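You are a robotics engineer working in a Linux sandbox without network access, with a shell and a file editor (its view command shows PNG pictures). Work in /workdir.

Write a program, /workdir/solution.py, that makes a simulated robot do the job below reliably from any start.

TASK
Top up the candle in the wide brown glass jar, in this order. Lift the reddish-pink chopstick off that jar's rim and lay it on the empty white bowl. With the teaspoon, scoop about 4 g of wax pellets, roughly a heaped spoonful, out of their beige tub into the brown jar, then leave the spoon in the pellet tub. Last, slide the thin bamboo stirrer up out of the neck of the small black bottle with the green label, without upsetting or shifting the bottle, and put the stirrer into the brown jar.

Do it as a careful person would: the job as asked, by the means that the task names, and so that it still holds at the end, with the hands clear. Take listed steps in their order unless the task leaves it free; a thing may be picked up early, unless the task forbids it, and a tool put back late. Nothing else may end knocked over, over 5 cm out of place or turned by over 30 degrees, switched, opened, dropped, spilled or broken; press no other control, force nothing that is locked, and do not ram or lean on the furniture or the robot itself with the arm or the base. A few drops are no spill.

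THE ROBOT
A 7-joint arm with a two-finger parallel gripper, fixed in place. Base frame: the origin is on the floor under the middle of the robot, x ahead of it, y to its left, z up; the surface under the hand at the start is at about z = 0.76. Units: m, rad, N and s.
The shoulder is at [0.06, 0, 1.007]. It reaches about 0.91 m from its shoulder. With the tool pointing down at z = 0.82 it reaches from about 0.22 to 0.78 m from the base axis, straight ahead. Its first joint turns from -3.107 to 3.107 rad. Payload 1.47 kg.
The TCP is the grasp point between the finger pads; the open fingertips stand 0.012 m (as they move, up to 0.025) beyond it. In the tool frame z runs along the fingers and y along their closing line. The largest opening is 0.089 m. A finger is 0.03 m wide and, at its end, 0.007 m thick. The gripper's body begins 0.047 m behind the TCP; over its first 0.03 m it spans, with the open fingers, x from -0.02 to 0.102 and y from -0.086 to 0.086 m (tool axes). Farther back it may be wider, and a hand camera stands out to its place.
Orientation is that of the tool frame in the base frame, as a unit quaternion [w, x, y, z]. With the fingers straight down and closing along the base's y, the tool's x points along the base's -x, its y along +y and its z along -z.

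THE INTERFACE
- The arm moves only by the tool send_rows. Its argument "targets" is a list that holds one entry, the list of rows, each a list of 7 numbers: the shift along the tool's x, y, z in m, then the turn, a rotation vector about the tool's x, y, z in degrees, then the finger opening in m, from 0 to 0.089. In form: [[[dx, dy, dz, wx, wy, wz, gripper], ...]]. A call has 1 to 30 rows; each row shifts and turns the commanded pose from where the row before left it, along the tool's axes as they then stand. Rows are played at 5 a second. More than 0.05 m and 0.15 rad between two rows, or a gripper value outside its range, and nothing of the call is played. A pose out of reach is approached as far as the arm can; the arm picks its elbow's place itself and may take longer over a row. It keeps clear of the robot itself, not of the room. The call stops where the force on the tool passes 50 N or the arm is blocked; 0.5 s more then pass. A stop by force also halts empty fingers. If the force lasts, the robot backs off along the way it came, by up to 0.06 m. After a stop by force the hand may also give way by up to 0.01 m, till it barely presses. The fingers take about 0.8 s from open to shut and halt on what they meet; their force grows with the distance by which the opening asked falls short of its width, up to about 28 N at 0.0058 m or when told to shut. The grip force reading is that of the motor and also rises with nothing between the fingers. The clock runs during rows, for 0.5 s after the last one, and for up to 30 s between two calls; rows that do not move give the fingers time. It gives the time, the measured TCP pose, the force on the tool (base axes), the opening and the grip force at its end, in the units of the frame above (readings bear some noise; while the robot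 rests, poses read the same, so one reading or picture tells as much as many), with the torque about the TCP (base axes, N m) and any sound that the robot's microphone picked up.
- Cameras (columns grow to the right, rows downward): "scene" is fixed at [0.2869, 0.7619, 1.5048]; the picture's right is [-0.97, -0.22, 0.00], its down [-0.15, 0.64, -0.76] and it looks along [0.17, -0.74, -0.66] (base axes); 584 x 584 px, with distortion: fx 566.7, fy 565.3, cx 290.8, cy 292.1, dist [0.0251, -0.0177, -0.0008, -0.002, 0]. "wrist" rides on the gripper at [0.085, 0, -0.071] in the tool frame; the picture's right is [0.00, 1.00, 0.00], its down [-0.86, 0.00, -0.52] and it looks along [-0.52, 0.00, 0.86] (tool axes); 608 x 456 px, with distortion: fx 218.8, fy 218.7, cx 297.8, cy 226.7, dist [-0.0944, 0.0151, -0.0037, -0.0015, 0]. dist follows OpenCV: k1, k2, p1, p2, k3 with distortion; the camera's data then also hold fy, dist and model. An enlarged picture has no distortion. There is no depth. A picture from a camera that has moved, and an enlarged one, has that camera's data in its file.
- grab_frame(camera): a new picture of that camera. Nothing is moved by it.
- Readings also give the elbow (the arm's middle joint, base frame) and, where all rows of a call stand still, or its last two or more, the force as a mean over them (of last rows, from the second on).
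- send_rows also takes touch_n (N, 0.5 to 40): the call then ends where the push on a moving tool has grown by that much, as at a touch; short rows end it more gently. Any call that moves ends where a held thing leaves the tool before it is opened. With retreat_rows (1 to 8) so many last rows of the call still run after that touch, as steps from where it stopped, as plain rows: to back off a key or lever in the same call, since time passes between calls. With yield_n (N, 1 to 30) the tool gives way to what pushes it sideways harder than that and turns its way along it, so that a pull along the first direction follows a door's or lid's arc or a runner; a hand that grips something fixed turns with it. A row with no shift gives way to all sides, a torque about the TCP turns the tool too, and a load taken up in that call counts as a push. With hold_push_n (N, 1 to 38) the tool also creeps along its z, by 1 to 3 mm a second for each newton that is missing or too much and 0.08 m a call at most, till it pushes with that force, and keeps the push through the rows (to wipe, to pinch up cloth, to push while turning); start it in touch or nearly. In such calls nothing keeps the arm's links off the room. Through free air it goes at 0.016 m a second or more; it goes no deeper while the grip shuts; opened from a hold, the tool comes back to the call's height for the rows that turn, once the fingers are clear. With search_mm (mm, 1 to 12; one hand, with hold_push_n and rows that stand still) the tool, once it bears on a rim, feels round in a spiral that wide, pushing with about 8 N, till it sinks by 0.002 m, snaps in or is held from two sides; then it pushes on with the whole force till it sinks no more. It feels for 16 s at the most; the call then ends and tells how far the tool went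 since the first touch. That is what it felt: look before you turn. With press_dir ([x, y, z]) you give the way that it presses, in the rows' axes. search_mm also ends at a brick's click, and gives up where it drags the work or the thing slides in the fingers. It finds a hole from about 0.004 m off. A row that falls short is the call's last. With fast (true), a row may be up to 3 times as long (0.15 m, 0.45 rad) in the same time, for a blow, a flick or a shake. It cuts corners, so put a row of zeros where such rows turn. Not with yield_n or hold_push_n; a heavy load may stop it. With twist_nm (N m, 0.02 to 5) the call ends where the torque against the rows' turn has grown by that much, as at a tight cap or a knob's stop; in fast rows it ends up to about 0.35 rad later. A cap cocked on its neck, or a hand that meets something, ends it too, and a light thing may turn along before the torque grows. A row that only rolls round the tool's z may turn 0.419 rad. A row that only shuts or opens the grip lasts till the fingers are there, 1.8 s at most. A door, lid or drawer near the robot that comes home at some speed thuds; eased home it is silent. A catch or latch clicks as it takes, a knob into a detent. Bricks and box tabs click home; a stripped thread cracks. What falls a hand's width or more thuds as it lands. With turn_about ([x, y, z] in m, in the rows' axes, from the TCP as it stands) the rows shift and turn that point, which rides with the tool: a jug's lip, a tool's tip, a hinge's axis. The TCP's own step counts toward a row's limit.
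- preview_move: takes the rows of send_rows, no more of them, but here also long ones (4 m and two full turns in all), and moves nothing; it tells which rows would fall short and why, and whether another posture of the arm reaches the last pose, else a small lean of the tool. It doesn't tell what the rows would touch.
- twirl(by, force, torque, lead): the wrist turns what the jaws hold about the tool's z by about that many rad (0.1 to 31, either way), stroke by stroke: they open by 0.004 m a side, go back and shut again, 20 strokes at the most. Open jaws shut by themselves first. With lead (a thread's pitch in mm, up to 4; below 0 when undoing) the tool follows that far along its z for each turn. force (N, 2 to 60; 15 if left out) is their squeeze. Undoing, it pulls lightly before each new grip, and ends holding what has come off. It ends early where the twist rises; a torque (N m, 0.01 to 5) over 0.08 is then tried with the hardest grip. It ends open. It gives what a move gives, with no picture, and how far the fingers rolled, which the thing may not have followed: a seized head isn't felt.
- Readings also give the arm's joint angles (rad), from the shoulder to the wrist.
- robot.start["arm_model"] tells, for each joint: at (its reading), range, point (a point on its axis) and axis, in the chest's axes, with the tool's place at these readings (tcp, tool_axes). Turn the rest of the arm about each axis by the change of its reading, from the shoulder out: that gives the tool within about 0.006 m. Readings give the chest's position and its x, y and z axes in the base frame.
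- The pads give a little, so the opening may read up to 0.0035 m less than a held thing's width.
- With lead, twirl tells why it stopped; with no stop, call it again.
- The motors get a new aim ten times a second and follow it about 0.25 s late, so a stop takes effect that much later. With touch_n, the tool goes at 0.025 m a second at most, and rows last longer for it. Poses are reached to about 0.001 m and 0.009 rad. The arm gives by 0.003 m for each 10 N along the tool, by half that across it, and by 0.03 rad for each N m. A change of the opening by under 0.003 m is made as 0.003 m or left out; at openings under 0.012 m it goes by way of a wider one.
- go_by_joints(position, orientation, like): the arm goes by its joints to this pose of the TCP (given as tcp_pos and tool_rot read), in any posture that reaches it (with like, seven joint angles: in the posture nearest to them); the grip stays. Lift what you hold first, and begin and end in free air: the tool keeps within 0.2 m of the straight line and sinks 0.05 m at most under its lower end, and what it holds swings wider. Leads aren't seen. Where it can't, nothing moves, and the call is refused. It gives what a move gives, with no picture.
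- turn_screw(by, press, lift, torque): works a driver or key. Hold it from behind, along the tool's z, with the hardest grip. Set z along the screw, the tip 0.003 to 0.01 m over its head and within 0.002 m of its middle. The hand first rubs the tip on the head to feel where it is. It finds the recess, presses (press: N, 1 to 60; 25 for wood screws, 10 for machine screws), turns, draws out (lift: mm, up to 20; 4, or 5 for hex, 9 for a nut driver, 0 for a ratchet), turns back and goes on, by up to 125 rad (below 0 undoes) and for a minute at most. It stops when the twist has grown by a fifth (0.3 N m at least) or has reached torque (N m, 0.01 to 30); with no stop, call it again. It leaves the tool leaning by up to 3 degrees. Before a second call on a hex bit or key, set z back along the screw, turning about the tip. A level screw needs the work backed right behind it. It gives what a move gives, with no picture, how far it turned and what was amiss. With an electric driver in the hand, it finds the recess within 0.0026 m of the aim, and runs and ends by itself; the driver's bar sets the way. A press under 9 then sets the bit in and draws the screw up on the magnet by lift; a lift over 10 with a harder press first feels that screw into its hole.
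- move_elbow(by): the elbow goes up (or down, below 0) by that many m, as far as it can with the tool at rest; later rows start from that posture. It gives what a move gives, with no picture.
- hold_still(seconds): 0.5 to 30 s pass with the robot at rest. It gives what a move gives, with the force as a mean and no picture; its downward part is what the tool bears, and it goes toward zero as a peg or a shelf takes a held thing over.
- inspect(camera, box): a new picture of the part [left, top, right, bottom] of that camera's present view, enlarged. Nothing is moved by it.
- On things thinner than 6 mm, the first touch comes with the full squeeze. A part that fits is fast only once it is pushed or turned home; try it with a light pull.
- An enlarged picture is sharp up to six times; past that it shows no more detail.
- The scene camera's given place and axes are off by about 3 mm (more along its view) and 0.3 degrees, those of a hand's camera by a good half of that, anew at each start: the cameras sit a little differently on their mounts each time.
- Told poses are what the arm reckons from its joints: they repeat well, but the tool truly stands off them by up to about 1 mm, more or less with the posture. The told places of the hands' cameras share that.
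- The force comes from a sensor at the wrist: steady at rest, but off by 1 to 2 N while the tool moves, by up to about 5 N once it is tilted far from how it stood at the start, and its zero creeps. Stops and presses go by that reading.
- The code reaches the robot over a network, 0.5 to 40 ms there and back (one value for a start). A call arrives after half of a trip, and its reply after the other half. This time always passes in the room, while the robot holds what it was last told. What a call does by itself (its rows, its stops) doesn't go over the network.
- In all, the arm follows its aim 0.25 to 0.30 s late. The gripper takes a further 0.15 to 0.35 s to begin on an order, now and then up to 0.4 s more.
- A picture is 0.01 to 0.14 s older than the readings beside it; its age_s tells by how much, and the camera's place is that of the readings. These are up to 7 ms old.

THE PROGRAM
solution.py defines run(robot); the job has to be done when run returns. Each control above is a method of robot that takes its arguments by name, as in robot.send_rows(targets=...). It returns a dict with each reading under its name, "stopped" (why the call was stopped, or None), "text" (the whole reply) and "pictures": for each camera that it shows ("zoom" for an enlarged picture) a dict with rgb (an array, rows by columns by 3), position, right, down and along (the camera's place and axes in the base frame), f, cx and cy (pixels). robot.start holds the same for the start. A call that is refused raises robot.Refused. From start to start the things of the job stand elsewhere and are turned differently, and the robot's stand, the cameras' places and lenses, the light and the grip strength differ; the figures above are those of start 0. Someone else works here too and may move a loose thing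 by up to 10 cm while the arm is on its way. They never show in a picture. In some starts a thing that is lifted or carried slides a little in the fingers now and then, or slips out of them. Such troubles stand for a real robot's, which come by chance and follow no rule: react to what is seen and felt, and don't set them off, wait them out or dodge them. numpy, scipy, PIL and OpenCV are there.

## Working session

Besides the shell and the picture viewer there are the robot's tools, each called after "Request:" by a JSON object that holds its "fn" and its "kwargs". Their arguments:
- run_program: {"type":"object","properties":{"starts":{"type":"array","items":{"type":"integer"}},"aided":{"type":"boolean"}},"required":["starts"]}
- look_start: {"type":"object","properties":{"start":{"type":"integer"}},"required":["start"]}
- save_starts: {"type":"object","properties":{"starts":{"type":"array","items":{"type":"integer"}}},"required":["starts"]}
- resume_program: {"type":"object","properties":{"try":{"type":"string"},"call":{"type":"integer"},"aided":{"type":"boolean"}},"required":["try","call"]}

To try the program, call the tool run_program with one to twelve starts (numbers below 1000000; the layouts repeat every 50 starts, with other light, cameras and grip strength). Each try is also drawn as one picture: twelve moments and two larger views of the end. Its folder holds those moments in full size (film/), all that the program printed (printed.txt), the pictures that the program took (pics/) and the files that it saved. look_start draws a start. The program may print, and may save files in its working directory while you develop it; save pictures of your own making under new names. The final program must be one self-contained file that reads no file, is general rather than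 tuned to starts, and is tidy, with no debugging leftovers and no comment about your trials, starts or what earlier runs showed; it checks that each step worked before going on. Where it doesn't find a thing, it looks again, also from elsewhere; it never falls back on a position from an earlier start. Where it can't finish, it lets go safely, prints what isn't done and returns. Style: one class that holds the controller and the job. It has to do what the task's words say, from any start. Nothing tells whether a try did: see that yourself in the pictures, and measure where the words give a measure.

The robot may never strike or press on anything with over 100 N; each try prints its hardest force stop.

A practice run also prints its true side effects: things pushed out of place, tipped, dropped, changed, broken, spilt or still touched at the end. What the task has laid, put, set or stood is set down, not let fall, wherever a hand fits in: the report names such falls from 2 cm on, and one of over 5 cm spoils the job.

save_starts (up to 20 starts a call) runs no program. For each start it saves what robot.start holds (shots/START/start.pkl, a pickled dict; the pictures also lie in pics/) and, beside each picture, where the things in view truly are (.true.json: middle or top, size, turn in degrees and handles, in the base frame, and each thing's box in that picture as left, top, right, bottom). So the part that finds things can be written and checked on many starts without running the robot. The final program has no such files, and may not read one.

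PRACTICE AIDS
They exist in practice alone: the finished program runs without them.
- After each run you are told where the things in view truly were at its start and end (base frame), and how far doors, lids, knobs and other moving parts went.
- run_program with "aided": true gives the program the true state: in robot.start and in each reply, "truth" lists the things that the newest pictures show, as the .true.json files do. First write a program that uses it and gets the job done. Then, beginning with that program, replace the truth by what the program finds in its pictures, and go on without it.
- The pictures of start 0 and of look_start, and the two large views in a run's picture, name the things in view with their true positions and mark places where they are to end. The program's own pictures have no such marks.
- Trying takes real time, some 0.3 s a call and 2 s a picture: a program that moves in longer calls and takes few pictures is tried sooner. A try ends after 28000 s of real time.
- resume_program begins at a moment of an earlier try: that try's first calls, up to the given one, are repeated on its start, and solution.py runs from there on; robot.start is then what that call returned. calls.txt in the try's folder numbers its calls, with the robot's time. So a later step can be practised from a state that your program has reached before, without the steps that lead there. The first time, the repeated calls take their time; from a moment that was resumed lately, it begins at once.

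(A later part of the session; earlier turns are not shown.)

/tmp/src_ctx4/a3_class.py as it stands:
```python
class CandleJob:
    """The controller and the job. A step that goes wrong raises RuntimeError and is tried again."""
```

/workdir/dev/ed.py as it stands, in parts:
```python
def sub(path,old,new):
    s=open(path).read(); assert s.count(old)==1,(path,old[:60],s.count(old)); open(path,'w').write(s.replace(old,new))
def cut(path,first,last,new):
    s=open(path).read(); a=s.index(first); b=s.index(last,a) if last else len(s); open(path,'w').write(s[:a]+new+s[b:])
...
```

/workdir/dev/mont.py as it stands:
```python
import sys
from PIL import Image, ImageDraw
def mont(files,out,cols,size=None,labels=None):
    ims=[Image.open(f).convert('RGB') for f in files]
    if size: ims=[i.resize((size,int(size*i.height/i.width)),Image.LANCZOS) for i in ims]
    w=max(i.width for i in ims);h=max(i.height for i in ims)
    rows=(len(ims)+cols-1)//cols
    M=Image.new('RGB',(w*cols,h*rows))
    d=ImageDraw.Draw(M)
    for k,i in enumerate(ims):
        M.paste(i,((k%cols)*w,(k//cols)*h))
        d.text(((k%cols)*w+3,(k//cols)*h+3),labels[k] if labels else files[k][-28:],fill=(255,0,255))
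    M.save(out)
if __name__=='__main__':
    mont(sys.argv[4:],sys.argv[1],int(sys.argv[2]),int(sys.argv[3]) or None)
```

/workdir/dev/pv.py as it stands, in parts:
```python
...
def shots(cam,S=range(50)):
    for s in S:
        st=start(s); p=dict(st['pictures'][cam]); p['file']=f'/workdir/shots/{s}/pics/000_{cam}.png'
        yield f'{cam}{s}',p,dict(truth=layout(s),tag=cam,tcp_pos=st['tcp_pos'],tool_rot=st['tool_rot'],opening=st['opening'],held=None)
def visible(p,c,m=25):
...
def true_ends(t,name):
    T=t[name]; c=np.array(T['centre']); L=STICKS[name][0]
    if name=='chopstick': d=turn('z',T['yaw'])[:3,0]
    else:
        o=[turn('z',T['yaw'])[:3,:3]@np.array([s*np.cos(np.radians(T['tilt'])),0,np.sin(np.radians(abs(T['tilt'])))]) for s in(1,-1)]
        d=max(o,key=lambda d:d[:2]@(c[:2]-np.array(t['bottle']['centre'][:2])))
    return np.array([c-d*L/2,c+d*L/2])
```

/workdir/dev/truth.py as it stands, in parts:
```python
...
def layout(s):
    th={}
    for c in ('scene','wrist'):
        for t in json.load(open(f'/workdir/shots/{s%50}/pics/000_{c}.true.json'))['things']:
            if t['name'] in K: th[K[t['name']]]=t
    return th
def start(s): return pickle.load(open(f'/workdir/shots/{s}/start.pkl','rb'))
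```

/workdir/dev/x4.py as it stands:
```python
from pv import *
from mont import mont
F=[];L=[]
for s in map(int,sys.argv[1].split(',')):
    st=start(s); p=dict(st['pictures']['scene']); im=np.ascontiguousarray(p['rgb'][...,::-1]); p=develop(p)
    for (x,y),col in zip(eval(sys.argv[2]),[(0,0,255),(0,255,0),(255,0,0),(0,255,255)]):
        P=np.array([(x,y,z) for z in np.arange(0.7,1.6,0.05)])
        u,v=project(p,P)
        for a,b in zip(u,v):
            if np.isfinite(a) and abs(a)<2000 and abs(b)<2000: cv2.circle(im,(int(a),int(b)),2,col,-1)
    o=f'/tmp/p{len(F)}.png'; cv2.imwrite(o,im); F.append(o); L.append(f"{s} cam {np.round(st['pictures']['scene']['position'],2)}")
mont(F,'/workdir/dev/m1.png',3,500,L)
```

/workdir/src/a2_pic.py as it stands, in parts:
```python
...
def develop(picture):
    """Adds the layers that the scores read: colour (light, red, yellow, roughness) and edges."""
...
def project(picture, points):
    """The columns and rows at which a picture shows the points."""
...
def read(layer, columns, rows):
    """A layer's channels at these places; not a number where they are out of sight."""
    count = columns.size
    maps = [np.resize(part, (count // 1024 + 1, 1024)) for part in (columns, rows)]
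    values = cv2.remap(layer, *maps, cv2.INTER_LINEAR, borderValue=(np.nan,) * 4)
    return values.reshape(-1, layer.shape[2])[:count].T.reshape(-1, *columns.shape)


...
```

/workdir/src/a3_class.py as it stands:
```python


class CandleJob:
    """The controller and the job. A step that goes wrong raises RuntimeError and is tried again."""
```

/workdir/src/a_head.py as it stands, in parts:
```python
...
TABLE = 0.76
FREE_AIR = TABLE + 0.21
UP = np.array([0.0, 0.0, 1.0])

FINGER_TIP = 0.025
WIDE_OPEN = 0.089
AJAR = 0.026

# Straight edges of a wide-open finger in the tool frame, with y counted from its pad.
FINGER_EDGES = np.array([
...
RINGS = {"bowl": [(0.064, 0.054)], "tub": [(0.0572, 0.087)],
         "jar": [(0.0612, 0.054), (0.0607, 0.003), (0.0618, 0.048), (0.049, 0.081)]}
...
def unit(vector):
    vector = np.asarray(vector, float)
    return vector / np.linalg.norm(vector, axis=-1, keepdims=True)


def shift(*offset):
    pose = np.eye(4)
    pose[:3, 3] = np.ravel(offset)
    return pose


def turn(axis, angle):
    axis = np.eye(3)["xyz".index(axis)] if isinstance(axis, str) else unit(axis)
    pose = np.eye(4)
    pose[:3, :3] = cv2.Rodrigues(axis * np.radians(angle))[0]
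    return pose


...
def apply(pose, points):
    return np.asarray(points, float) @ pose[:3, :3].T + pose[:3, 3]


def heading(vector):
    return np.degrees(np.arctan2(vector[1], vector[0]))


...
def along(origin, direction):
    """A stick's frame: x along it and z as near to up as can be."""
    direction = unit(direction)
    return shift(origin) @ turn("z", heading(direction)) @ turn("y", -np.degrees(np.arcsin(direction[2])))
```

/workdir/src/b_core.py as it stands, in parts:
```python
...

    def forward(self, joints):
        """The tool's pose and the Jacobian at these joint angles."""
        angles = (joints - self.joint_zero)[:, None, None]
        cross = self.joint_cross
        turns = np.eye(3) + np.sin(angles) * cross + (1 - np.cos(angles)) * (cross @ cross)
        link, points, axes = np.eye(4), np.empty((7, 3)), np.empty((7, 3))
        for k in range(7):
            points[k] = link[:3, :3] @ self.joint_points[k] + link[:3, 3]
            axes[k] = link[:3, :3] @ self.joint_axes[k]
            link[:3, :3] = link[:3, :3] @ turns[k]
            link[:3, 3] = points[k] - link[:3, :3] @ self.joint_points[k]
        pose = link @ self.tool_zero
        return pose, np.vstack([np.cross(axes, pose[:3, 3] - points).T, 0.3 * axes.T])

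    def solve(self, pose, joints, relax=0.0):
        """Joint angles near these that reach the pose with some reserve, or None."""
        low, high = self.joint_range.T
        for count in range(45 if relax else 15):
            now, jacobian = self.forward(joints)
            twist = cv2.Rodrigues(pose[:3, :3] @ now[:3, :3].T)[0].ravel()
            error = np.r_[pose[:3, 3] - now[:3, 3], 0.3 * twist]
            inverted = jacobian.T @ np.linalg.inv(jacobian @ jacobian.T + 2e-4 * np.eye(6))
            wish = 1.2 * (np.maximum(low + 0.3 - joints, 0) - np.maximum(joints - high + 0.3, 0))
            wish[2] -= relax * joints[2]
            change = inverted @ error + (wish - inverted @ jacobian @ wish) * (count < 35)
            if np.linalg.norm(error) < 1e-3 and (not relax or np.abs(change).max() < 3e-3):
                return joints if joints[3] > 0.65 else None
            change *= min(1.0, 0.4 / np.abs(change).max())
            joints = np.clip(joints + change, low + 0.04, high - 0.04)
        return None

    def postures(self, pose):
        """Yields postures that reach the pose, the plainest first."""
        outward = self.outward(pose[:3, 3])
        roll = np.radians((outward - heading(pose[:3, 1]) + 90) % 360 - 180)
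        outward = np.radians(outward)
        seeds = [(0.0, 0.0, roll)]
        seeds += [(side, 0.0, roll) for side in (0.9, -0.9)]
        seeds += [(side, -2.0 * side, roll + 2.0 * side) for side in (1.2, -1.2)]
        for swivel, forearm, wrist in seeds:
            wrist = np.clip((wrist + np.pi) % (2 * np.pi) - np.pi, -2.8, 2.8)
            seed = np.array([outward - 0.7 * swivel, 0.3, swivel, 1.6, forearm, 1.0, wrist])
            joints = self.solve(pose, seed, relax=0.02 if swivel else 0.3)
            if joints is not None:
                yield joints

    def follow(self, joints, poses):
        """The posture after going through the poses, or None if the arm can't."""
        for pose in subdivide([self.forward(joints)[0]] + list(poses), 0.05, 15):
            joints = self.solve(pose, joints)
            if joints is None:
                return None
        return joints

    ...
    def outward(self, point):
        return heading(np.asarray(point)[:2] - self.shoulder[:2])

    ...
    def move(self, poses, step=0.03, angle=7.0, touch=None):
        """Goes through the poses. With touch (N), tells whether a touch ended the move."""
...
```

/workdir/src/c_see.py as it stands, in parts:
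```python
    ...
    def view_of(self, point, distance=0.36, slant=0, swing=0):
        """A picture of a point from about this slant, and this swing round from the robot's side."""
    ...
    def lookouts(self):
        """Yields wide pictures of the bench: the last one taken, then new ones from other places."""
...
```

```bash
cd /workdir/dev; cat > x6.py <<'E'
from pv import *
import glob,json
MAST=np.array([-0.095,0.16])
def skeleton(self,joints):
    angles = (joints - self.joint_zero)[:, None, None]; cross = self.joint_cross
    turns = np.eye(3) + np.sin(angles) * cross + (1 - np.cos(angles)) * (cross @ cross)
    link, points = np.eye(4), np.empty((7, 3))
    for k in range(7):
        points[k] = link[:3, :3] @ self.joint_points[k] + link[:3, 3]
        link[:3, :3] = link[:3, :3] @ turns[k]
        link[:3, 3] = points[k] - link[:3, :3] @ self.joint_points[k]
    return points
def room(j):
    p=skeleton(J,np.array(j)); pts=np.linspace(p[:-1],p[1:],8).reshape(-1,3)
    return np.linalg.norm(pts[:,:2]-MAST,axis=1).min()
if __name__=='__main__':
  print('blocked',room([-1.312,-1.452,0.201,2.70,0.291,1.751,-0.497]),np.round(skeleton(J,np.array([-1.312,-1.452,0.201,2.70,0.291,1.751,-0.497])),3))
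  R=[]
  for f in sorted(glob.glob('/workdir/runs/0*/log.jsonl')):
    prev=None
    for l in open(f):
        e=json.loads(l); j=e.get('joint angles')
        if not j or e['what'] in('grab_frame','preview_move'): continue
        r=room(j); sw=min(room(q) for q in np.linspace(prev,j,10)) if prev is not None else r
        R.append((round(r,3),round(sw,3),f.split('/')[3],e['n'],e['what'],e['tag'],e['held'],np.round(j,2).tolist(),e['tcp_pos'])); prev=j
  R.sort(key=lambda r:r[1])
  print(len(R),np.histogram([r[1] for r in R],[0,.1,.12,.14,.16,.18,.2,.21,.3]))
  for r in R[:30]: print(r)
E
OMP_NUM_THREADS=1 python3 x6.py
```

```text
blocked 0.10960706804414516 [[ 6.000e-02  0.000e+00  1.007e+00]
 [ 6.000e-02  0.000e+00  1.007e+00]
 [-1.500e-02  2.810e-01  1.042e+00]
 [-3.000e-03  2.780e-01  1.093e+00]
 [ 1.160e-01 -1.000e-03  1.270e+00]
 [ 1.160e-01 -1.000e-03  1.270e+00]
 [ 1.540e-01 -8.000e-02  1.185e+00]]
5389 (array([ 314,  193,  229,  373,  574,  705,  446, 2555]), array([0.  , 0.1 , 0.12, 0.14, 0.16, 0.18, 0.2 , 0.21, 0.3 ]))
(np.float64(0.168), np.float64(0.001), '013_start6', 43, 'go_by_joints', '', None, [0.05, -0.96, -0.47, 2.61, -0.47, 1.44, 1.52], [0.2591, -0.1607, 0.9962])
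(np.float64(0.195), np.float64(0.007), '021_start36', 139, 'go_by_joints', 'leans tub', None, [-1.87, -1.11, 0.19, 2.72, 0.47, 1.72, -2.13], [0.1454, -0.1566, 0.9991])
(np.float64(0.198), np.float64(0.009), '013_start6', 3, 'go_by_joints', '', None, [0.29, -1.09, -0.19, 2.19, -0.37, 1.7, 0.46], [0.2649, -0.0874, 1.2016])
(np.float64(0.177), np.float64(0.01), '020_start28', 71, 'go_by_joints', 'confirm spoon', None, [0.12, -0.87, -0.0, 2.64, -0.0, 1.36, 2.06], [0.296, 0.0266, 0.9954])
(np.float64(0.209), np.float64(0.016), '013_start8', 3, 'go_by_joints', '', None, [0.42, -0.94, -0.32, 2.12, -0.45, 1.6, 0.47], [0.3283, -0.1047, 1.2013])
(np.float64(0.198), np.float64(0.017), '019_start21', 66, 'go_by_joints', 'find spoon', None, [0.29, -0.66, 0.01, 2.46, 0.0, 1.19, -0.0], [0.3708, 0.0965, 1.0366])
(np.float64(0.146), np.float64(0.02), '020_start28', 68, 'go_by_joints', 'find spoon', None, [-1.54, -1.43, -0.04, 2.77, 0.31, 1.85, -1.64], [0.1401, -0.0934, 1.0201])
(np.float64(0.153), np.float64(0.031), '019_start20', 47, 'go_by_joints', 'find spoon', None, [-0.04, -0.61, 0.0, 2.43, 0.0, 1.16, -0.0], [0.4014, -0.0134, 1.0363])
(np.float64(0.15), np.float64(0.034), '019_start20', 64, 'go_by_joints', 'find spoon', None, [-0.06, -0.58, 0.0, 2.41, -0.0, 1.16, 0.0], [0.4073, -0.0202, 1.0368])
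(np.float64(0.127), np.float64(0.038), '019_start21', 189, 'send_rows', '', 'spoon', [-1.41, -0.87, 0.58, 2.96, 1.16, 0.8, -1.36], [0.295, -0.2249, 0.9094])
(np.float64(0.177), np.float64(0.044), '013_start3', 1, 'go_by_joints', '', None, [0.12, -0.44, 0.01, 1.91, 0.0, 1.3, 0.0], [0.4732, 0.0538, 1.2011])
(np.float64(0.201), np.float64(0.045), '022_start41', 1, 'go_by_joints', 'find tub', None, [0.34, -0.48, 0.01, 2.0, 0.01, 1.29, -0.01], [0.4372, 0.1398, 1.1773])
(np.float64(0.132), np.float64(0.046), '019_start21', 4, 'go_by_joints', 'find tub', None, [-1.43, -0.88, 0.5, 2.48, 0.45, 1.34, -0.44], [0.2925, -0.1969, 1.0368])
(np.float64(0.11), np.float64(0.046), '019_start21', 47, 'go_by_joints', 'find spoon', None, [-0.41, -0.48, -0.01, 2.0, -0.01, 1.29, 0.0], [0.4264, -0.1673, 1.1784])
(np.float64(0.175), np.float64(0.046), '021_start36', 5, 'go_by_joints', 'find tub', None, [0.1, -1.44, -0.21, 2.7, -0.3, 1.73, 0.49], [0.1948, -0.0745, 1.036])
(np.float64(0.089), np.float64(0.046), '021_start36', 49, 'go_by_joints', 'find spoon', None, [-0.88, -0.48, -0.02, 2.0, -0.02, 1.29, 0.01], [0.3054, -0.3187, 1.1775])
(np.float64(0.175), np.float64(0.046), '024_start36', 5, 'go_by_joints', 'find tub', None, [0.1, -1.44, -0.21, 2.7, -0.3, 1.73, 0.49], [0.1947, -0.074, 1.0363])
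(np.float64(0.11), np.float64(0.049), '019_start21', 1, 'go_by_joints', 'find tub', None, [-0.42, -0.48, -0.01, 1.99, -0.01, 1.29, 0.0], [0.4267, -0.1673, 1.1783])
(np.float64(0.054), np.float64(0.049), '019_start21', 186, 'go_by_joints', 'find tub', 'spoon', [-0.68, -0.63, -0.01, 2.36, -0.01, 1.42, 0.01], [0.2854, -0.1891, 1.0494])
(np.float64(0.176), np.float64(0.049), '020_start30', 45, 'go_by_joints', 'find spoon', None, [0.11, -1.02, -0.45, 2.55, -0.46, 1.43, 0.49], [0.2801, -0.1566, 1.0375])
(np.float64(0.053), np.float64(0.051), '019_start21', 165, 'go_by_joints', 'find tub', 'spoon', [-0.68, -0.64, -0.01, 2.37, -0.01, 1.41, 0.01], [0.285, -0.1893, 1.049])
(np.float64(0.052), np.float64(0.052), '023_start46', 86, 'go_by_joints', '', None, [-0.66, -0.66, -0.03, 2.54, 0.07, 1.22, -1.06], [0.301, -0.1763, 0.9969])
(np.float64(0.1), np.float64(0.052), '023_start46', 88, 'send_rows', '', None, [-0.62, -0.45, -0.06, 2.83, 0.08, 0.72, -1.09], [0.3011, -0.1763, 0.8562])
(np.float64(0.053), np.float64(0.053), '019_start21', 127, 'go_by_joints', 'find tub', 'spoon', [-0.69, -0.64, -0.01, 2.37, -0.0, 1.41, 0.01], [0.2848, -0.19, 1.0497])
(np.float64(0.072), np.float64(0.053), '019_start21', 129, 'go_by_joints', '', 'spoon', [-0.53, -0.63, 0.03, 2.56, -0.15, 1.08, 0.84], [0.3332, -0.1837, 0.9971])
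(np.float64(0.085), np.float64(0.053), '019_start21', 168, 'send_rows', '', 'spoon', [-0.41, -0.78, -0.54, 2.94, -0.31, 0.55, -0.31], [0.2959, -0.2244, 0.9082])
(np.float64(0.053), np.float64(0.053), '023_start46', 99, 'send_rows', '', 'spoon', [-0.63, -0.67, -0.05, 2.55, 0.05, 1.21, -1.03], [0.3003, -0.175, 0.9967])
(np.float64(0.173), np.float64(0.053), '023_start46', 100, 'go_by_joints', '', 'spoon', [-1.23, -0.19, -0.02, 2.18, -0.02, 1.07, 0.23], [0.1939, -0.4155, 0.9971])
(np.float64(0.137), np.float64(0.054), '021_start36', 100, 'go_by_joints', '', 'spoon', [-0.13, -0.7, 0.03, 2.56, -0.07, 1.26, 1.39], [0.3389, -0.0447, 0.9963])
(np.float64(0.17), np.float64(0.056), '010_start7', 39, 'go_by_joints', '', None, [-1.66, -0.46, 1.31, 2.0, 0.43, 1.37, 2.78], [0.4872, -0.0635, 0.9969])
```

```bash
cd /workdir/dev; cat > x7.py <<'E'
from pv import *
for s in range(50):
    p=develop(dict(start(s)['pictures']['scene'])); Z=np.arange(0.75,1.9,0.05)
    u,v=project(p,np.array([(-0.095,0.16,z) for z in Z])); H,W=p['rgb'].shape[:2]
    ok=(u>0)&(u<W)&(v>0)&(v<H)
    if ok.any(): print(s,round(Z[ok].min(),2),round(Z[ok].max(),2),end=' | ')
E
OMP_NUM_THREADS=1 python3 x7.py
```

```text
1 0.75 1.15 | 2 0.75 0.95 | 4 0.75 1.1 | 5 0.75 1.2 | 6 0.75 1.05 | 9 0.75 1.15 | 10 0.75 0.95 | 11 0.75 1.05 | 13 0.75 1.0 | 14 0.75 0.8 | 15 0.75 1.0 | 17 0.75 1.15 | 18 0.75 1.2 | 21 0.75 1.0 | 23 0.75 1.2 | 24 0.75 0.75 | 26 0.75 1.1 | 27 0.75 1.05 | 31 0.75 1.1 | 33 0.75 1.2 | 34 0.75 1.0 | 35 0.75 1.1 | 38 0.75 1.2 | 39 0.75 1.35 | 40 0.75 1.2 | 41 0.75 0.75 | 42 0.75 1.15 | 43 0.75 1.2 | 44 0.75 1.15 | 45 0.8 1.2 | 48 0.75 0.9 | 49 0.75 0.9 | 
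```

```bash
cd /workdir/dev; sed -i 's/np.arange(0.7,1.6,0.05)/np.arange(0.8,1.6,0.1)/' x4.py; OMP_NUM_THREADS=1 python3 x4.py 39,33,38,23,18,5 "[(-0.095,0.16)]"
```

```text
(no output)
```

View /workdir/dev/m1.png

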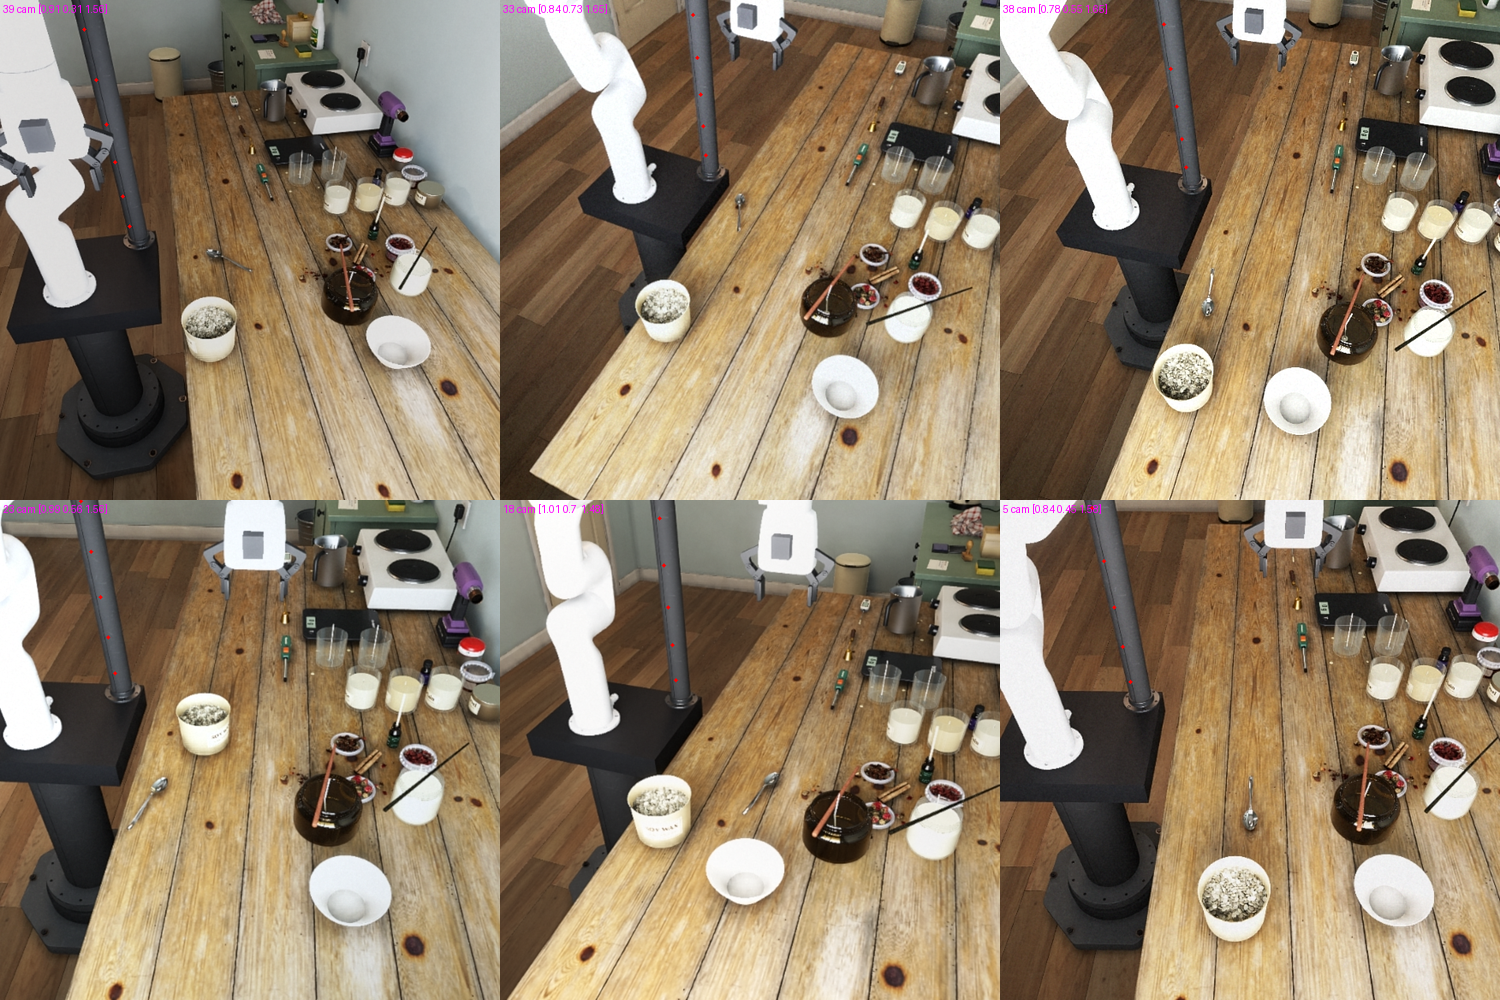

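```bash
cd /workdir/dev; cat > x8.py <<'E'
from x6 import *
def room2(j):
    p=skeleton(J,np.array(j))[[1,3,4]]; pts=np.linspace(p[:-1],p[1:],12).reshape(-1,3)
    return np.linalg.norm(pts[:,:2]-MAST,axis=1).min()
if __name__=='__main__':
  print('blocked',room2([-1.312,-1.452,0.201,2.70,0.291,1.751,-0.497]))
  R=[]
  for f in sorted(glob.glob('/workdir/runs/0*/log.jsonl')):
    prev=None
    for l in open(f):
        e=json.loads(l); j=e.get('joint angles')
        if not j or e['what'] in('grab_frame','preview_move'): continue
        r=room2(j); sw=min(room2(q) for q in np.linspace(prev,j,14)) if prev is not None else r
        if prev is not None: R.append((float(round(r,3)),float(round(sw,3)),f.split('/')[3],e['n'],e['what'][:4],e['tag'],round(e['time_s']-t,1),np.round(prev[:4],2).tolist(),np.round(j[:4],2).tolist()))
        prev=j; t=e['time_s']
  R.sort(key=lambda r:r[1])
  B=[0,.06,.08,.1,.12,.14,.16,.18,.2,.21,.3]
  print(len(R),np.histogram([r[0] for r in R],B)[0],np.histogram([r[1] for r in R],B)[0])
  for r in R[:14]: print(r)
  R.sort(key=lambda r:r[0]); print()
  for r in R[:8]: print(r)
  print(sorted({r[2] for r in R if r[1]<.13}))
E
OMP_NUM_THREADS=1 python3 x8.py
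```

```text
blocked 0.11612093763233622
5328 [   0    2   34   94  161  334  429  623  448 3203] [   9   10   81  161  238  420  537  692  423 2757]
(0.199, 0.004, '021_start36', 139, 'go_b', 'leans tub', 5.3, [0.07, -1.48, -0.24, 2.8], [-1.87, -1.11, 0.19, 2.72])
(0.146, 0.006, '020_start28', 68, 'go_b', 'find spoon', 4.9, [-0.07, -1.44, -0.23, 2.7], [-1.54, -1.43, -0.04, 2.77])
(0.183, 0.007, '013_start6', 43, 'go_b', '', 2.9, [-1.44, -1.04, 0.58, 2.61], [0.05, -0.96, -0.47, 2.61])
(0.177, 0.008, '020_start28', 71, 'go_b', 'confirm spoon', 4.9, [-1.54, -1.43, -0.04, 2.77], [0.12, -0.87, -0.0, 2.64])
(0.202, 0.021, '013_start6', 3, 'go_b', '', 3.5, [-1.38, -0.81, 0.74, 1.87], [0.29, -1.09, -0.19, 2.19])
(0.214, 0.043, '013_start8', 3, 'go_b', '', 3.6, [-1.67, -0.72, 0.79, 1.9], [0.42, -0.94, -0.32, 2.12])
(0.197, 0.049, '019_start21', 66, 'go_b', 'find spoon', 2.8, [-1.44, -0.88, 0.51, 2.48], [0.29, -0.66, 0.01, 2.46])
(0.22, 0.053, '018_start15', 1, 'go_b', 'find tub', 2.6, [2.29, -0.19, -0.15, 1.81], [0.88, -0.48, 0.01, 1.99])
(0.158, 0.059, '019_start20', 47, 'go_b', 'find spoon', 3.9, [-2.02, -1.0, 0.51, 2.52], [-0.04, -0.61, 0.0, 2.43])
(0.157, 0.064, '019_start20', 64, 'go_b', 'find spoon', 3.1, [-2.02, -1.0, 0.51, 2.52], [-0.06, -0.58, 0.0, 2.41])
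(0.18, 0.073, '021_start36', 5, 'go_b', 'find tub', 2.5, [-0.87, -0.48, -0.03, 2.0], [0.1, -1.44, -0.21, 2.7])
(0.135, 0.074, '021_start36', 49, 'go_b', 'find spoon', 3.1, [0.1, -1.43, -0.22, 2.7], [-0.88, -0.48, -0.02, 2.0])
(0.18, 0.074, '024_start36', 5, 'go_b', 'find tub', 2.5, [-0.88, -0.48, -0.03, 2.0], [0.1, -1.44, -0.21, 2.7])
(0.075, 0.075, '021_start33', 139, 'go_b', 'find stirrer', 2.8, [1.58, 0.07, 0.03, 2.33], [2.0, 0.38, -0.0, 1.69])

(0.075, 0.075, '021_start33', 139, 'go_b', 'find stirrer', 2.8, [1.58, 0.07, 0.03, 2.33], [2.0, 0.38, -0.0, 1.69])
(0.077, 0.077, '021_start39', 101, 'go_b', 'find stirrer', 2.7, [1.54, 0.07, 0.07, 2.34], [1.98, 0.38, 0.01, 1.7])
(0.082, 0.082, '023_start45', 395, 'go_b', 'find stirrer', 3.0, [1.69, -0.52, 0.0, 2.7], [1.86, 0.06, 0.12, 1.75])
(0.083, 0.083, '023_start45', 373, 'go_b', 'find stirrer', 3.0, [1.69, -0.52, -0.0, 2.69], [1.84, 0.07, 0.13, 1.75])
(0.083, 0.083, '023_start45', 408, 'go_b', 'find stirrer', 3.0, [1.69, -0.52, 0.0, 2.7], [1.84, 0.06, 0.14, 1.75])
(0.084, 0.084, '013_start5', 79, 'go_b', '', 2.6, [1.25, 0.32, 0.04, 1.48], [1.96, 0.28, 0.0, 1.83])
(0.086, 0.086, '013_start2', 79, 'go_b', '', 2.6, [1.25, 0.33, 0.03, 1.45], [1.93, 0.33, 0.02, 1.76])
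(0.087, 0.087, '021_start38', 102, 'go_b', 'find stirrer', 2.7, [1.54, 0.1, 0.0, 2.29], [1.96, 0.41, -0.04, 1.66])
['010_start7', '012_start0', '013_start2', '013_start3', '013_start4', '013_start5', '013_start6', '013_start8', '013_start9', '016_start8', '017_start10', '017_start11', '018_start10', '018_start12', '018_start13', '018_start15', '019_start14', '019_start18', '019_start20', '019_start21', '019_start22', '019_start23', '019_start24', '020_start25', '020_start26', '020_start28', '020_start29', '020_start30', '020_start32', '021_start29', '021_start33', '021_start34', '021_start35', '021_start36', '021_start38', '021_start39', '021_start40', '022_start41', '022_start42', '022_start43', '023_start45', '023_start46', '024_start29', '024_start30', '024_start36', '024_start48']
```

```bash
cd /workdir/dev; cat fake.py; cat ed.py; grep -l fake *.py
```

```text
# offline dry run of the planners with a kinematic fake robot
import sys,time,io,contextlib,os
sys.path.insert(0,'/workdir/dev'); from truth import *
src=''.join(open('/workdir/'+f).read() for f in ('src/a_head.py','src/a2_pic.py','src/a3_class.py','src/b_core.py','src/c_see.py','src/d_job.py'))
exec(src)
def dry(s):
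    st=start(s); L=layout(s); j=CandleJob(type('R',(),{'start':st})())
    j.vessels={k:np.array(L[k]['centre'][:2]) for k in OUTLINES}; j.bottle=np.array(L['bottle']['centre'][:2])
    t=L['chopstick']; d=turn('z',t['yaw'])[:3,0]; j.sticks['chopstick']=along(t['centre']-d*0.1075,d)
    t=L['stirrer']; d=turn('z',t['yaw'])[:3,:3]@[-np.cos(np.radians(79)),0,np.sin(np.radians(79))]; j.sticks['stirrer']=along(t['centre']-d*0.075,d)
    out=[f'{s:2d}']; tilt=lambda p: round(np.degrees(np.arccos(-p[2,2])))
    def pick(name,hold,ready,way): j.hold=hold; j.pose=way[-1]; j.held=name; out.append(f'{name} s{hold[0,3]:.3f} tilt{tilt(ready)}')
    j.pick_stick=pick
    try:
        t0=time.time(); j.pick_chopstick(); p=next(j.chopstick_places(j.hold)); out.append(f'lay tilt{tilt(p)} rot{gap(p,j.pose)[1]:.0f} t{time.time()-t0:.1f}|'); j.sticks['chopstick']=p@inverse(j.hold); j.held=None
        sp=L['spoon']; j.spoon=shift(*sp['centre'][:2],0.77)@turn('z',sp['yaw'])@shift(0.047,0,0)
        j.hold=shift(SPOON_GRIP,0,0.0014-SPOON_BRIM)@hand(0,5)@shift(0,0,-FINGER_TIP); g=j.spoon@j.hold
        qs=[q for q in j.postures(j.raised(g)) if j.follow(q,[g]) is not None]
        out.append(f"spoon n{len(qs)} clr{j.clearance([shift(UP*0.07)@g,g],j.hand_points(AJAR),('table',))*1000:.0f}")
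        t0=time.time(); az,tip=next(j.spoon_routes()); o=j.outward(j.vessels['jar'])
        out.append(f"az{az-tip[0]:.0f} tip{tip[0]-o:.0f},{tip[1]},{tip[2]} t{time.time()-t0:.1f}|")
        t0=time.time(); j.pick_stirrer(); p=next(j.stirrer_places(j.hold)); out.append(f"put tilt{tilt(p[-1])} rise{np.degrees(np.arcsin((p[-1]@inverse(j.hold))[2,0])):.0f} t{time.time()-t0:.1f}")
    except (RuntimeError,StopIteration) as e: out.append('FAIL '+repr(e))
    print(*out,flush=True)
    return j
for s in map(int,sys.argv[1:]): j=dry(s)
print('scoop clr',[round(j.clearance(j.holding(j.in_tub(0,SCOOP[k:k+2])),j.hand_points(0.008),('jar','bowl'))*1000,1) for k in range(9)]) if 0 else None
def sub(path,old,new):
    s=open(path).read(); assert s.count(old)==1,(path,old[:60],s.count(old)); open(path,'w').write(s.replace(old,new))
def cut(path,first,last,new):
    s=open(path).read(); a=s.index(first); b=s.index(last,a) if last else len(s); open(path,'w').write(s[:a]+new+s[b:])
H,P,B,C,D=['/workdir/src/'+f for f in('a_head.py','a2_pic.py','b_core.py','c_see.py','d_job.py')]
W='/workdir/dev/watch.py'
fake.py
```

```bash
cd /workdir/dev; cat > x9.py <<'E'
from x6 import *
def chain(self,joints):
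    angles = (joints - self.joint_zero)[:, None, None]; cross = self.joint_cross
    turns = np.eye(3) + np.sin(angles) * cross + (1 - np.cos(angles)) * (cross @ cross)
    link, points,axes = np.eye(4), np.empty((7, 3)), np.empty((7, 3))
    for k in range(7):
        points[k] = link[:3, :3] @ self.joint_points[k] + link[:3, 3]
        axes[k] = link[:3, :3] @ self.joint_axes[k]
        link[:3, :3] = link[:3, :3] @ turns[k]
        link[:3, 3] = points[k] - link[:3, :3] @ self.joint_points[k]
    return points,axes
def rel(j):
    p,a=chain(J,np.array(j)); q=p[[1,3,4]]; pts=np.linspace(q[:-1],q[1:],12).reshape(-1,3)
    d=np.linalg.norm(pts[:,:2]-MAST,axis=1); k=d.argmin(); v=MAST-pts[k,:2]
    return d[k], v@unit(a[3][:2])/d[k], k%2, k//2
print(rel([-1.312,-1.452,0.201,2.70,0.291,1.751,-0.497]))
R={}
for f in sorted(glob.glob('/workdir/runs/0*/log.jsonl')):
    for l in open(f):
        e=json.loads(l); j=e.get('joint angles')
        if not j or e['what'] in('grab_frame','preview_move'): continue
        d,side,seg,k=rel(j); R.setdefault(round(side*2.5)/2.5,[]).append((round(float(d),3),e['what'][:2],int(seg),int(k)))
for k in sorted(R): print(k,len(R[k]),sorted(R[k])[:7])
E
OMP_NUM_THREADS=1 python3 x9.py
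```

```text
(np.float64(0.11612093763233622), np.float64(-0.9907914266000222), np.int64(0), np.int64(7))
-0.8 47 [(0.101, 'go', 1, 0), (0.109, 'go', 1, 0), (0.133, 'go', 0, 7), (0.133, 'se', 0, 7), (0.146, 'go', 1, 4), (0.146, 'se', 1, 0), (0.146, 'se', 1, 4)]
-0.4 152 [(0.101, 'go', 1, 0), (0.103, 'go', 1, 0), (0.103, 'se', 1, 0), (0.119, 'se', 1, 0), (0.12, 'go', 1, 0), (0.12, 'go', 1, 0), (0.121, 'go', 1, 0)]
0.0 619 [(0.106, 'go', 1, 0), (0.106, 'se', 1, 0), (0.107, 'se', 1, 0), (0.108, 'go', 1, 0), (0.122, 'go', 1, 0), (0.122, 'go', 1, 0), (0.123, 'go', 1, 0)]
0.4 842 [(0.088, 'se', 1, 0), (0.089, 'go', 1, 0), (0.092, 'go', 1, 0), (0.092, 'go', 1, 0), (0.093, 'go', 1, 0), (0.094, 'go', 1, 0), (0.1, 'go', 1, 0)]
0.8 3729 [(0.053, 'st', 1, 7), (0.075, 'go', 1, 2), (0.077, 'go', 1, 2), (0.082, 'go', 1, 4), (0.083, 'go', 1, 4), (0.083, 'go', 1, 4), (0.084, 'go', 1, 2)]
```

```bash
cd /workdir; cp -r src dev/src_final2; python3 - <<'E'
exec(open('dev/ed.py').read())
sub(H,"""UP = np.array([0.0, 0.0, 1.0])

""","""UP = np.array([0.0, 0.0, 1.0])

# The post at the back of the robot's stand, and the room that the arm's middle line leaves it.
POST = np.array([-0.095, 0.16])
POST_ROOM = 0.125

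""")
cut(B,"    def forward(self, joints):","    def solve(",'''    def chain(self, joints):
        """The tool's pose and the joints' points and axes at these joint angles."""
        angles = (joints - self.joint_zero)[:, None, None]
        cross = self.joint_cross
        turns = np.eye(3) + np.sin(angles) * cross + (1 - np.cos(angles)) * (cross @ cross)
        link, points, axes = np.eye(4), np.empty((7, 3)), np.empty((7, 3))
        for k in range(7):
            points[k] = link[:3, :3] @ self.joint_points[k] + link[:3, 3]
            axes[k] = link[:3, :3] @ self.joint_axes[k]
            link[:3, :3] = link[:3, :3] @ turns[k]
            link[:3, 3] = points[k] - link[:3, :3] @ self.joint_points[k]
        return link @ self.tool_zero, points, axes

    def post_room(self, joints):
        """The distance from the post to the upper arm and the forearm, which bulge to their right."""
        _, points, axes = self.chain(joints)
        line = np.linspace(points[[1, 3]], points[[3, 4]], 10) - 0.03 * axes[3]
        return np.linalg.norm(line[..., :2] - POST, axis=-1).min()

''')
sub(B,"""            now, jacobian = self.forward(joints)
""","""            now, points, axes = self.chain(joints)
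            jacobian = np.vstack([np.cross(axes, now[:3, 3] - points).T, 0.3 * axes.T])
""")
sub(B,"self.forward(joints)[0]","self.chain(joints)[0]")
sub(B,"""            if joints is not None:
                yield joints
""","""            if joints is not None and self.post_room(joints) > POST_ROOM:
                yield joints
""")
E
cat > dev/sim.py <<'E'
# kinematic dry run of the whole job, perception replaced by the truth
from pv import *
class Bot:
    class Refused(Exception): pass
    def __init__(s,st): s.start=st; s.q=np.array(st['joint angles']); s.log=[]; s.tag=''; s.open=0.089
    def rep(s,stopped=None):
        p=s.j.chain(s.q)[0] if s.p is None else s.p
        return {'tcp_pos':p[:3,3],'tool_rot':np.roll(Rotation.from_matrix(p[:3,:3]).as_quat(),1),'joint angles':s.q,'opening':s.open,'stopped':stopped}
    def go_by_joints(s,position,orientation,like):
        q=np.array(like); s.log.append(('go',s.tag,s.j.post_room(q),min(s.j.post_room(x) for x in np.linspace(s.q,q,12)),q[1],q[2])); s.q=q
        s.p=shift(position); s.p[:3,:3]=Rotation.from_quat(np.roll(orientation,-1)).as_matrix(); return s.rep()
    def preview_move(s,targets): return {}
    def hold_still(s,seconds): return s.rep()
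    def send_rows(s,targets,touch_n=None):
        p=s.j.pose
        for r in targets[0]:
            d=shift(r[:3]); d[:3,:3]=Rotation.from_rotvec(r[3:6],degrees=True).as_matrix(); p=p@d
            q=s.j.solve(p,s.q)
            if q is not None: s.q=q
            s.log.append(('row' if q is not None else 'short',s.tag,s.j.post_room(s.q),1,s.q[1],s.q[2])); s.open=max(r[6],0.007)
        s.p=p; return s.rep()
class Job(CandleJob):
    def look(s,at_held=False): return 1
    def find(s,name):
        L=s.L; s.robot.tag='find '+name
        if s.overview is None: next(s.lookouts())
        c=np.array(L[name]['centre'])
        if name in RINGS: s.view_of((*c[:2],TABLE),0.36); s.vessels[name]=c[:2]
        elif name=='spoon':
            f=shift(*c[:2],0.77)@turn('z',L[name]['yaw']+s.spin)@shift(0.047,0,0); s.view_of((*f[:2,3],TABLE),0.36); s.spoon=f
        elif name=='chopstick':
            if name not in s.sticks: e=true_ends(L,name); s.sticks[name]=along(e[0],e[1]-e[0])
            m=apply(s.sticks[name],(.107,0,0)); s.view_of(m,.34); s.view_of(m,.34,30,np.clip((heading(s.sticks[name][:3,0])-s.outward(m))%180-90,-60,60))
        else:
            s.bottle=np.array(L['bottle']['centre'][:2]); s.view_of((*s.vessels['jar'],TABLE+.08),.3,42); az=[]
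            for sw in (0,-40,40):
                s.view_of((*s.bottle,TABLE+.08),.3,42,sw); az.append(round((heading(s.bottle-apply(s.pose,s.wrist)[:2])-s.outward(s.bottle)+180)%360-180))
            s.msg+=f' views{az}'*(max(abs(np.subtract(az,(0,-40,40))))>3)
            e=true_ends(L,name); s.sticks[name]=along(e[0],e[1]-e[0])
        s.robot.tag='after '+name
    def confirm_stick(s,n): pass
    def confirm_spoon(s): pass
    def has_moved(s,n): return False
    def spoon_in_hand(s): return 1,np.eye(4)
    def feel_table(s,g): s.move([g])
    def pellets_in_jar(s): s.view_of((*s.vessels['jar'],TABLE),.33); s.pile=np.zeros((1,2)); return True
    def leans_in(s,v): s.find(v); s.view_of((*s.vessels[v],TABLE),.33); return True
def dry(n,spin=0):
    b=Bot(start(n)); j=Job(b); b.j=j; j.L=layout(n); j.msg=''; j.spin=spin; t0=time.time()
    try:
        for step in (j.move_chopstick,j.add_pellets,j.leave_spoon,j.move_stirrer): step()
    except RuntimeError as e: j.msg+=f' FAIL {e}'
    go=[l for l in b.log if l[0]=='go']; rows=[l for l in b.log if l[0]!='go']
    r=min(rows,key=lambda l:l[2]); w=min(go[1:],key=lambda l:l[3])
    print(n,f"go {min(l[2] for l in go):.3f} sweep {w[3]:.3f} x{sum(l[3]<.1 for l in go)} rows {r[2]:.3f} {r[1] if r[2]<.12 else ''} short {sum(l[0]=='short' for l in rows)} j2 {min(l[4] for l in go):.2f} n{len(go)} t{time.time()-t0:.0f}{j.msg}",flush=True)
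    return j
if __name__=='__main__':
    for n in eval(sys.argv[1]): dry(n,*map(int,sys.argv[2:]))
E
cd dev; export OMP_NUM_THREADS=1; (python3 sim.py "range(0,25)" > o1.txt 2>&1 &  python3 sim.py "range(25,50)" > o2.txt 2>&1; wait); cat o1.txt o2.txt
```

```text
Traceback (most recent call last):
  File "/workdir/dev/sim.py", line 58, in <module>
    for n in eval(sys.argv[1]): dry(n,*map(int,sys.argv[2:]))
                                ~~~^^^^^^^^^^^^^^^^^^^^^^^^^^
  File "/workdir/dev/sim.py", line 51, in dry
    for step in (j.move_chopstick,j.add_pellets,j.leave_spoon,j.move_stirrer): step()
                                                                               ~~~~^^
  File "<string>", line 1373, in move_stirrer
  File "/workdir/dev/sim.py", line 38, in find
    s.msg+=f' views{az}'*(max(abs(np.subtract(az,(0,-40,40))))>3)
           ~~~~~~~~~~~~~^^~~~~~~~~~~~~~~~~~~~~~~~~~~~~~~~~~~~~~~~
TypeError: can't multiply sequence by non-int of type 'numpy.bool'
Traceback (most recent call last):
  File "/workdir/dev/sim.py", line 58, in <module>
    for n in eval(sys.argv[1]): dry(n,*map(int,sys.argv[2:]))
                                ~~~^^^^^^^^^^^^^^^^^^^^^^^^^^
  File "/workdir/dev/sim.py", line 51, in dry
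    for step in (j.move_chopstick,j.add_pellets,j.leave_spoon,j.move_stirrer): step()
                                                                               ~~~~^^
  File "<string>", line 1373, in move_stirrer
  File "/workdir/dev/sim.py", line 38, in find
    s.msg+=f' views{az}'*(max(abs(np.subtract(az,(0,-40,40))))>3)
           ~~~~~~~~~~~~~^^~~~~~~~~~~~~~~~~~~~~~~~~~~~~~~~~~~~~~~~
TypeError: can't multiply sequence by non-int of type 'numpy.bool'
```

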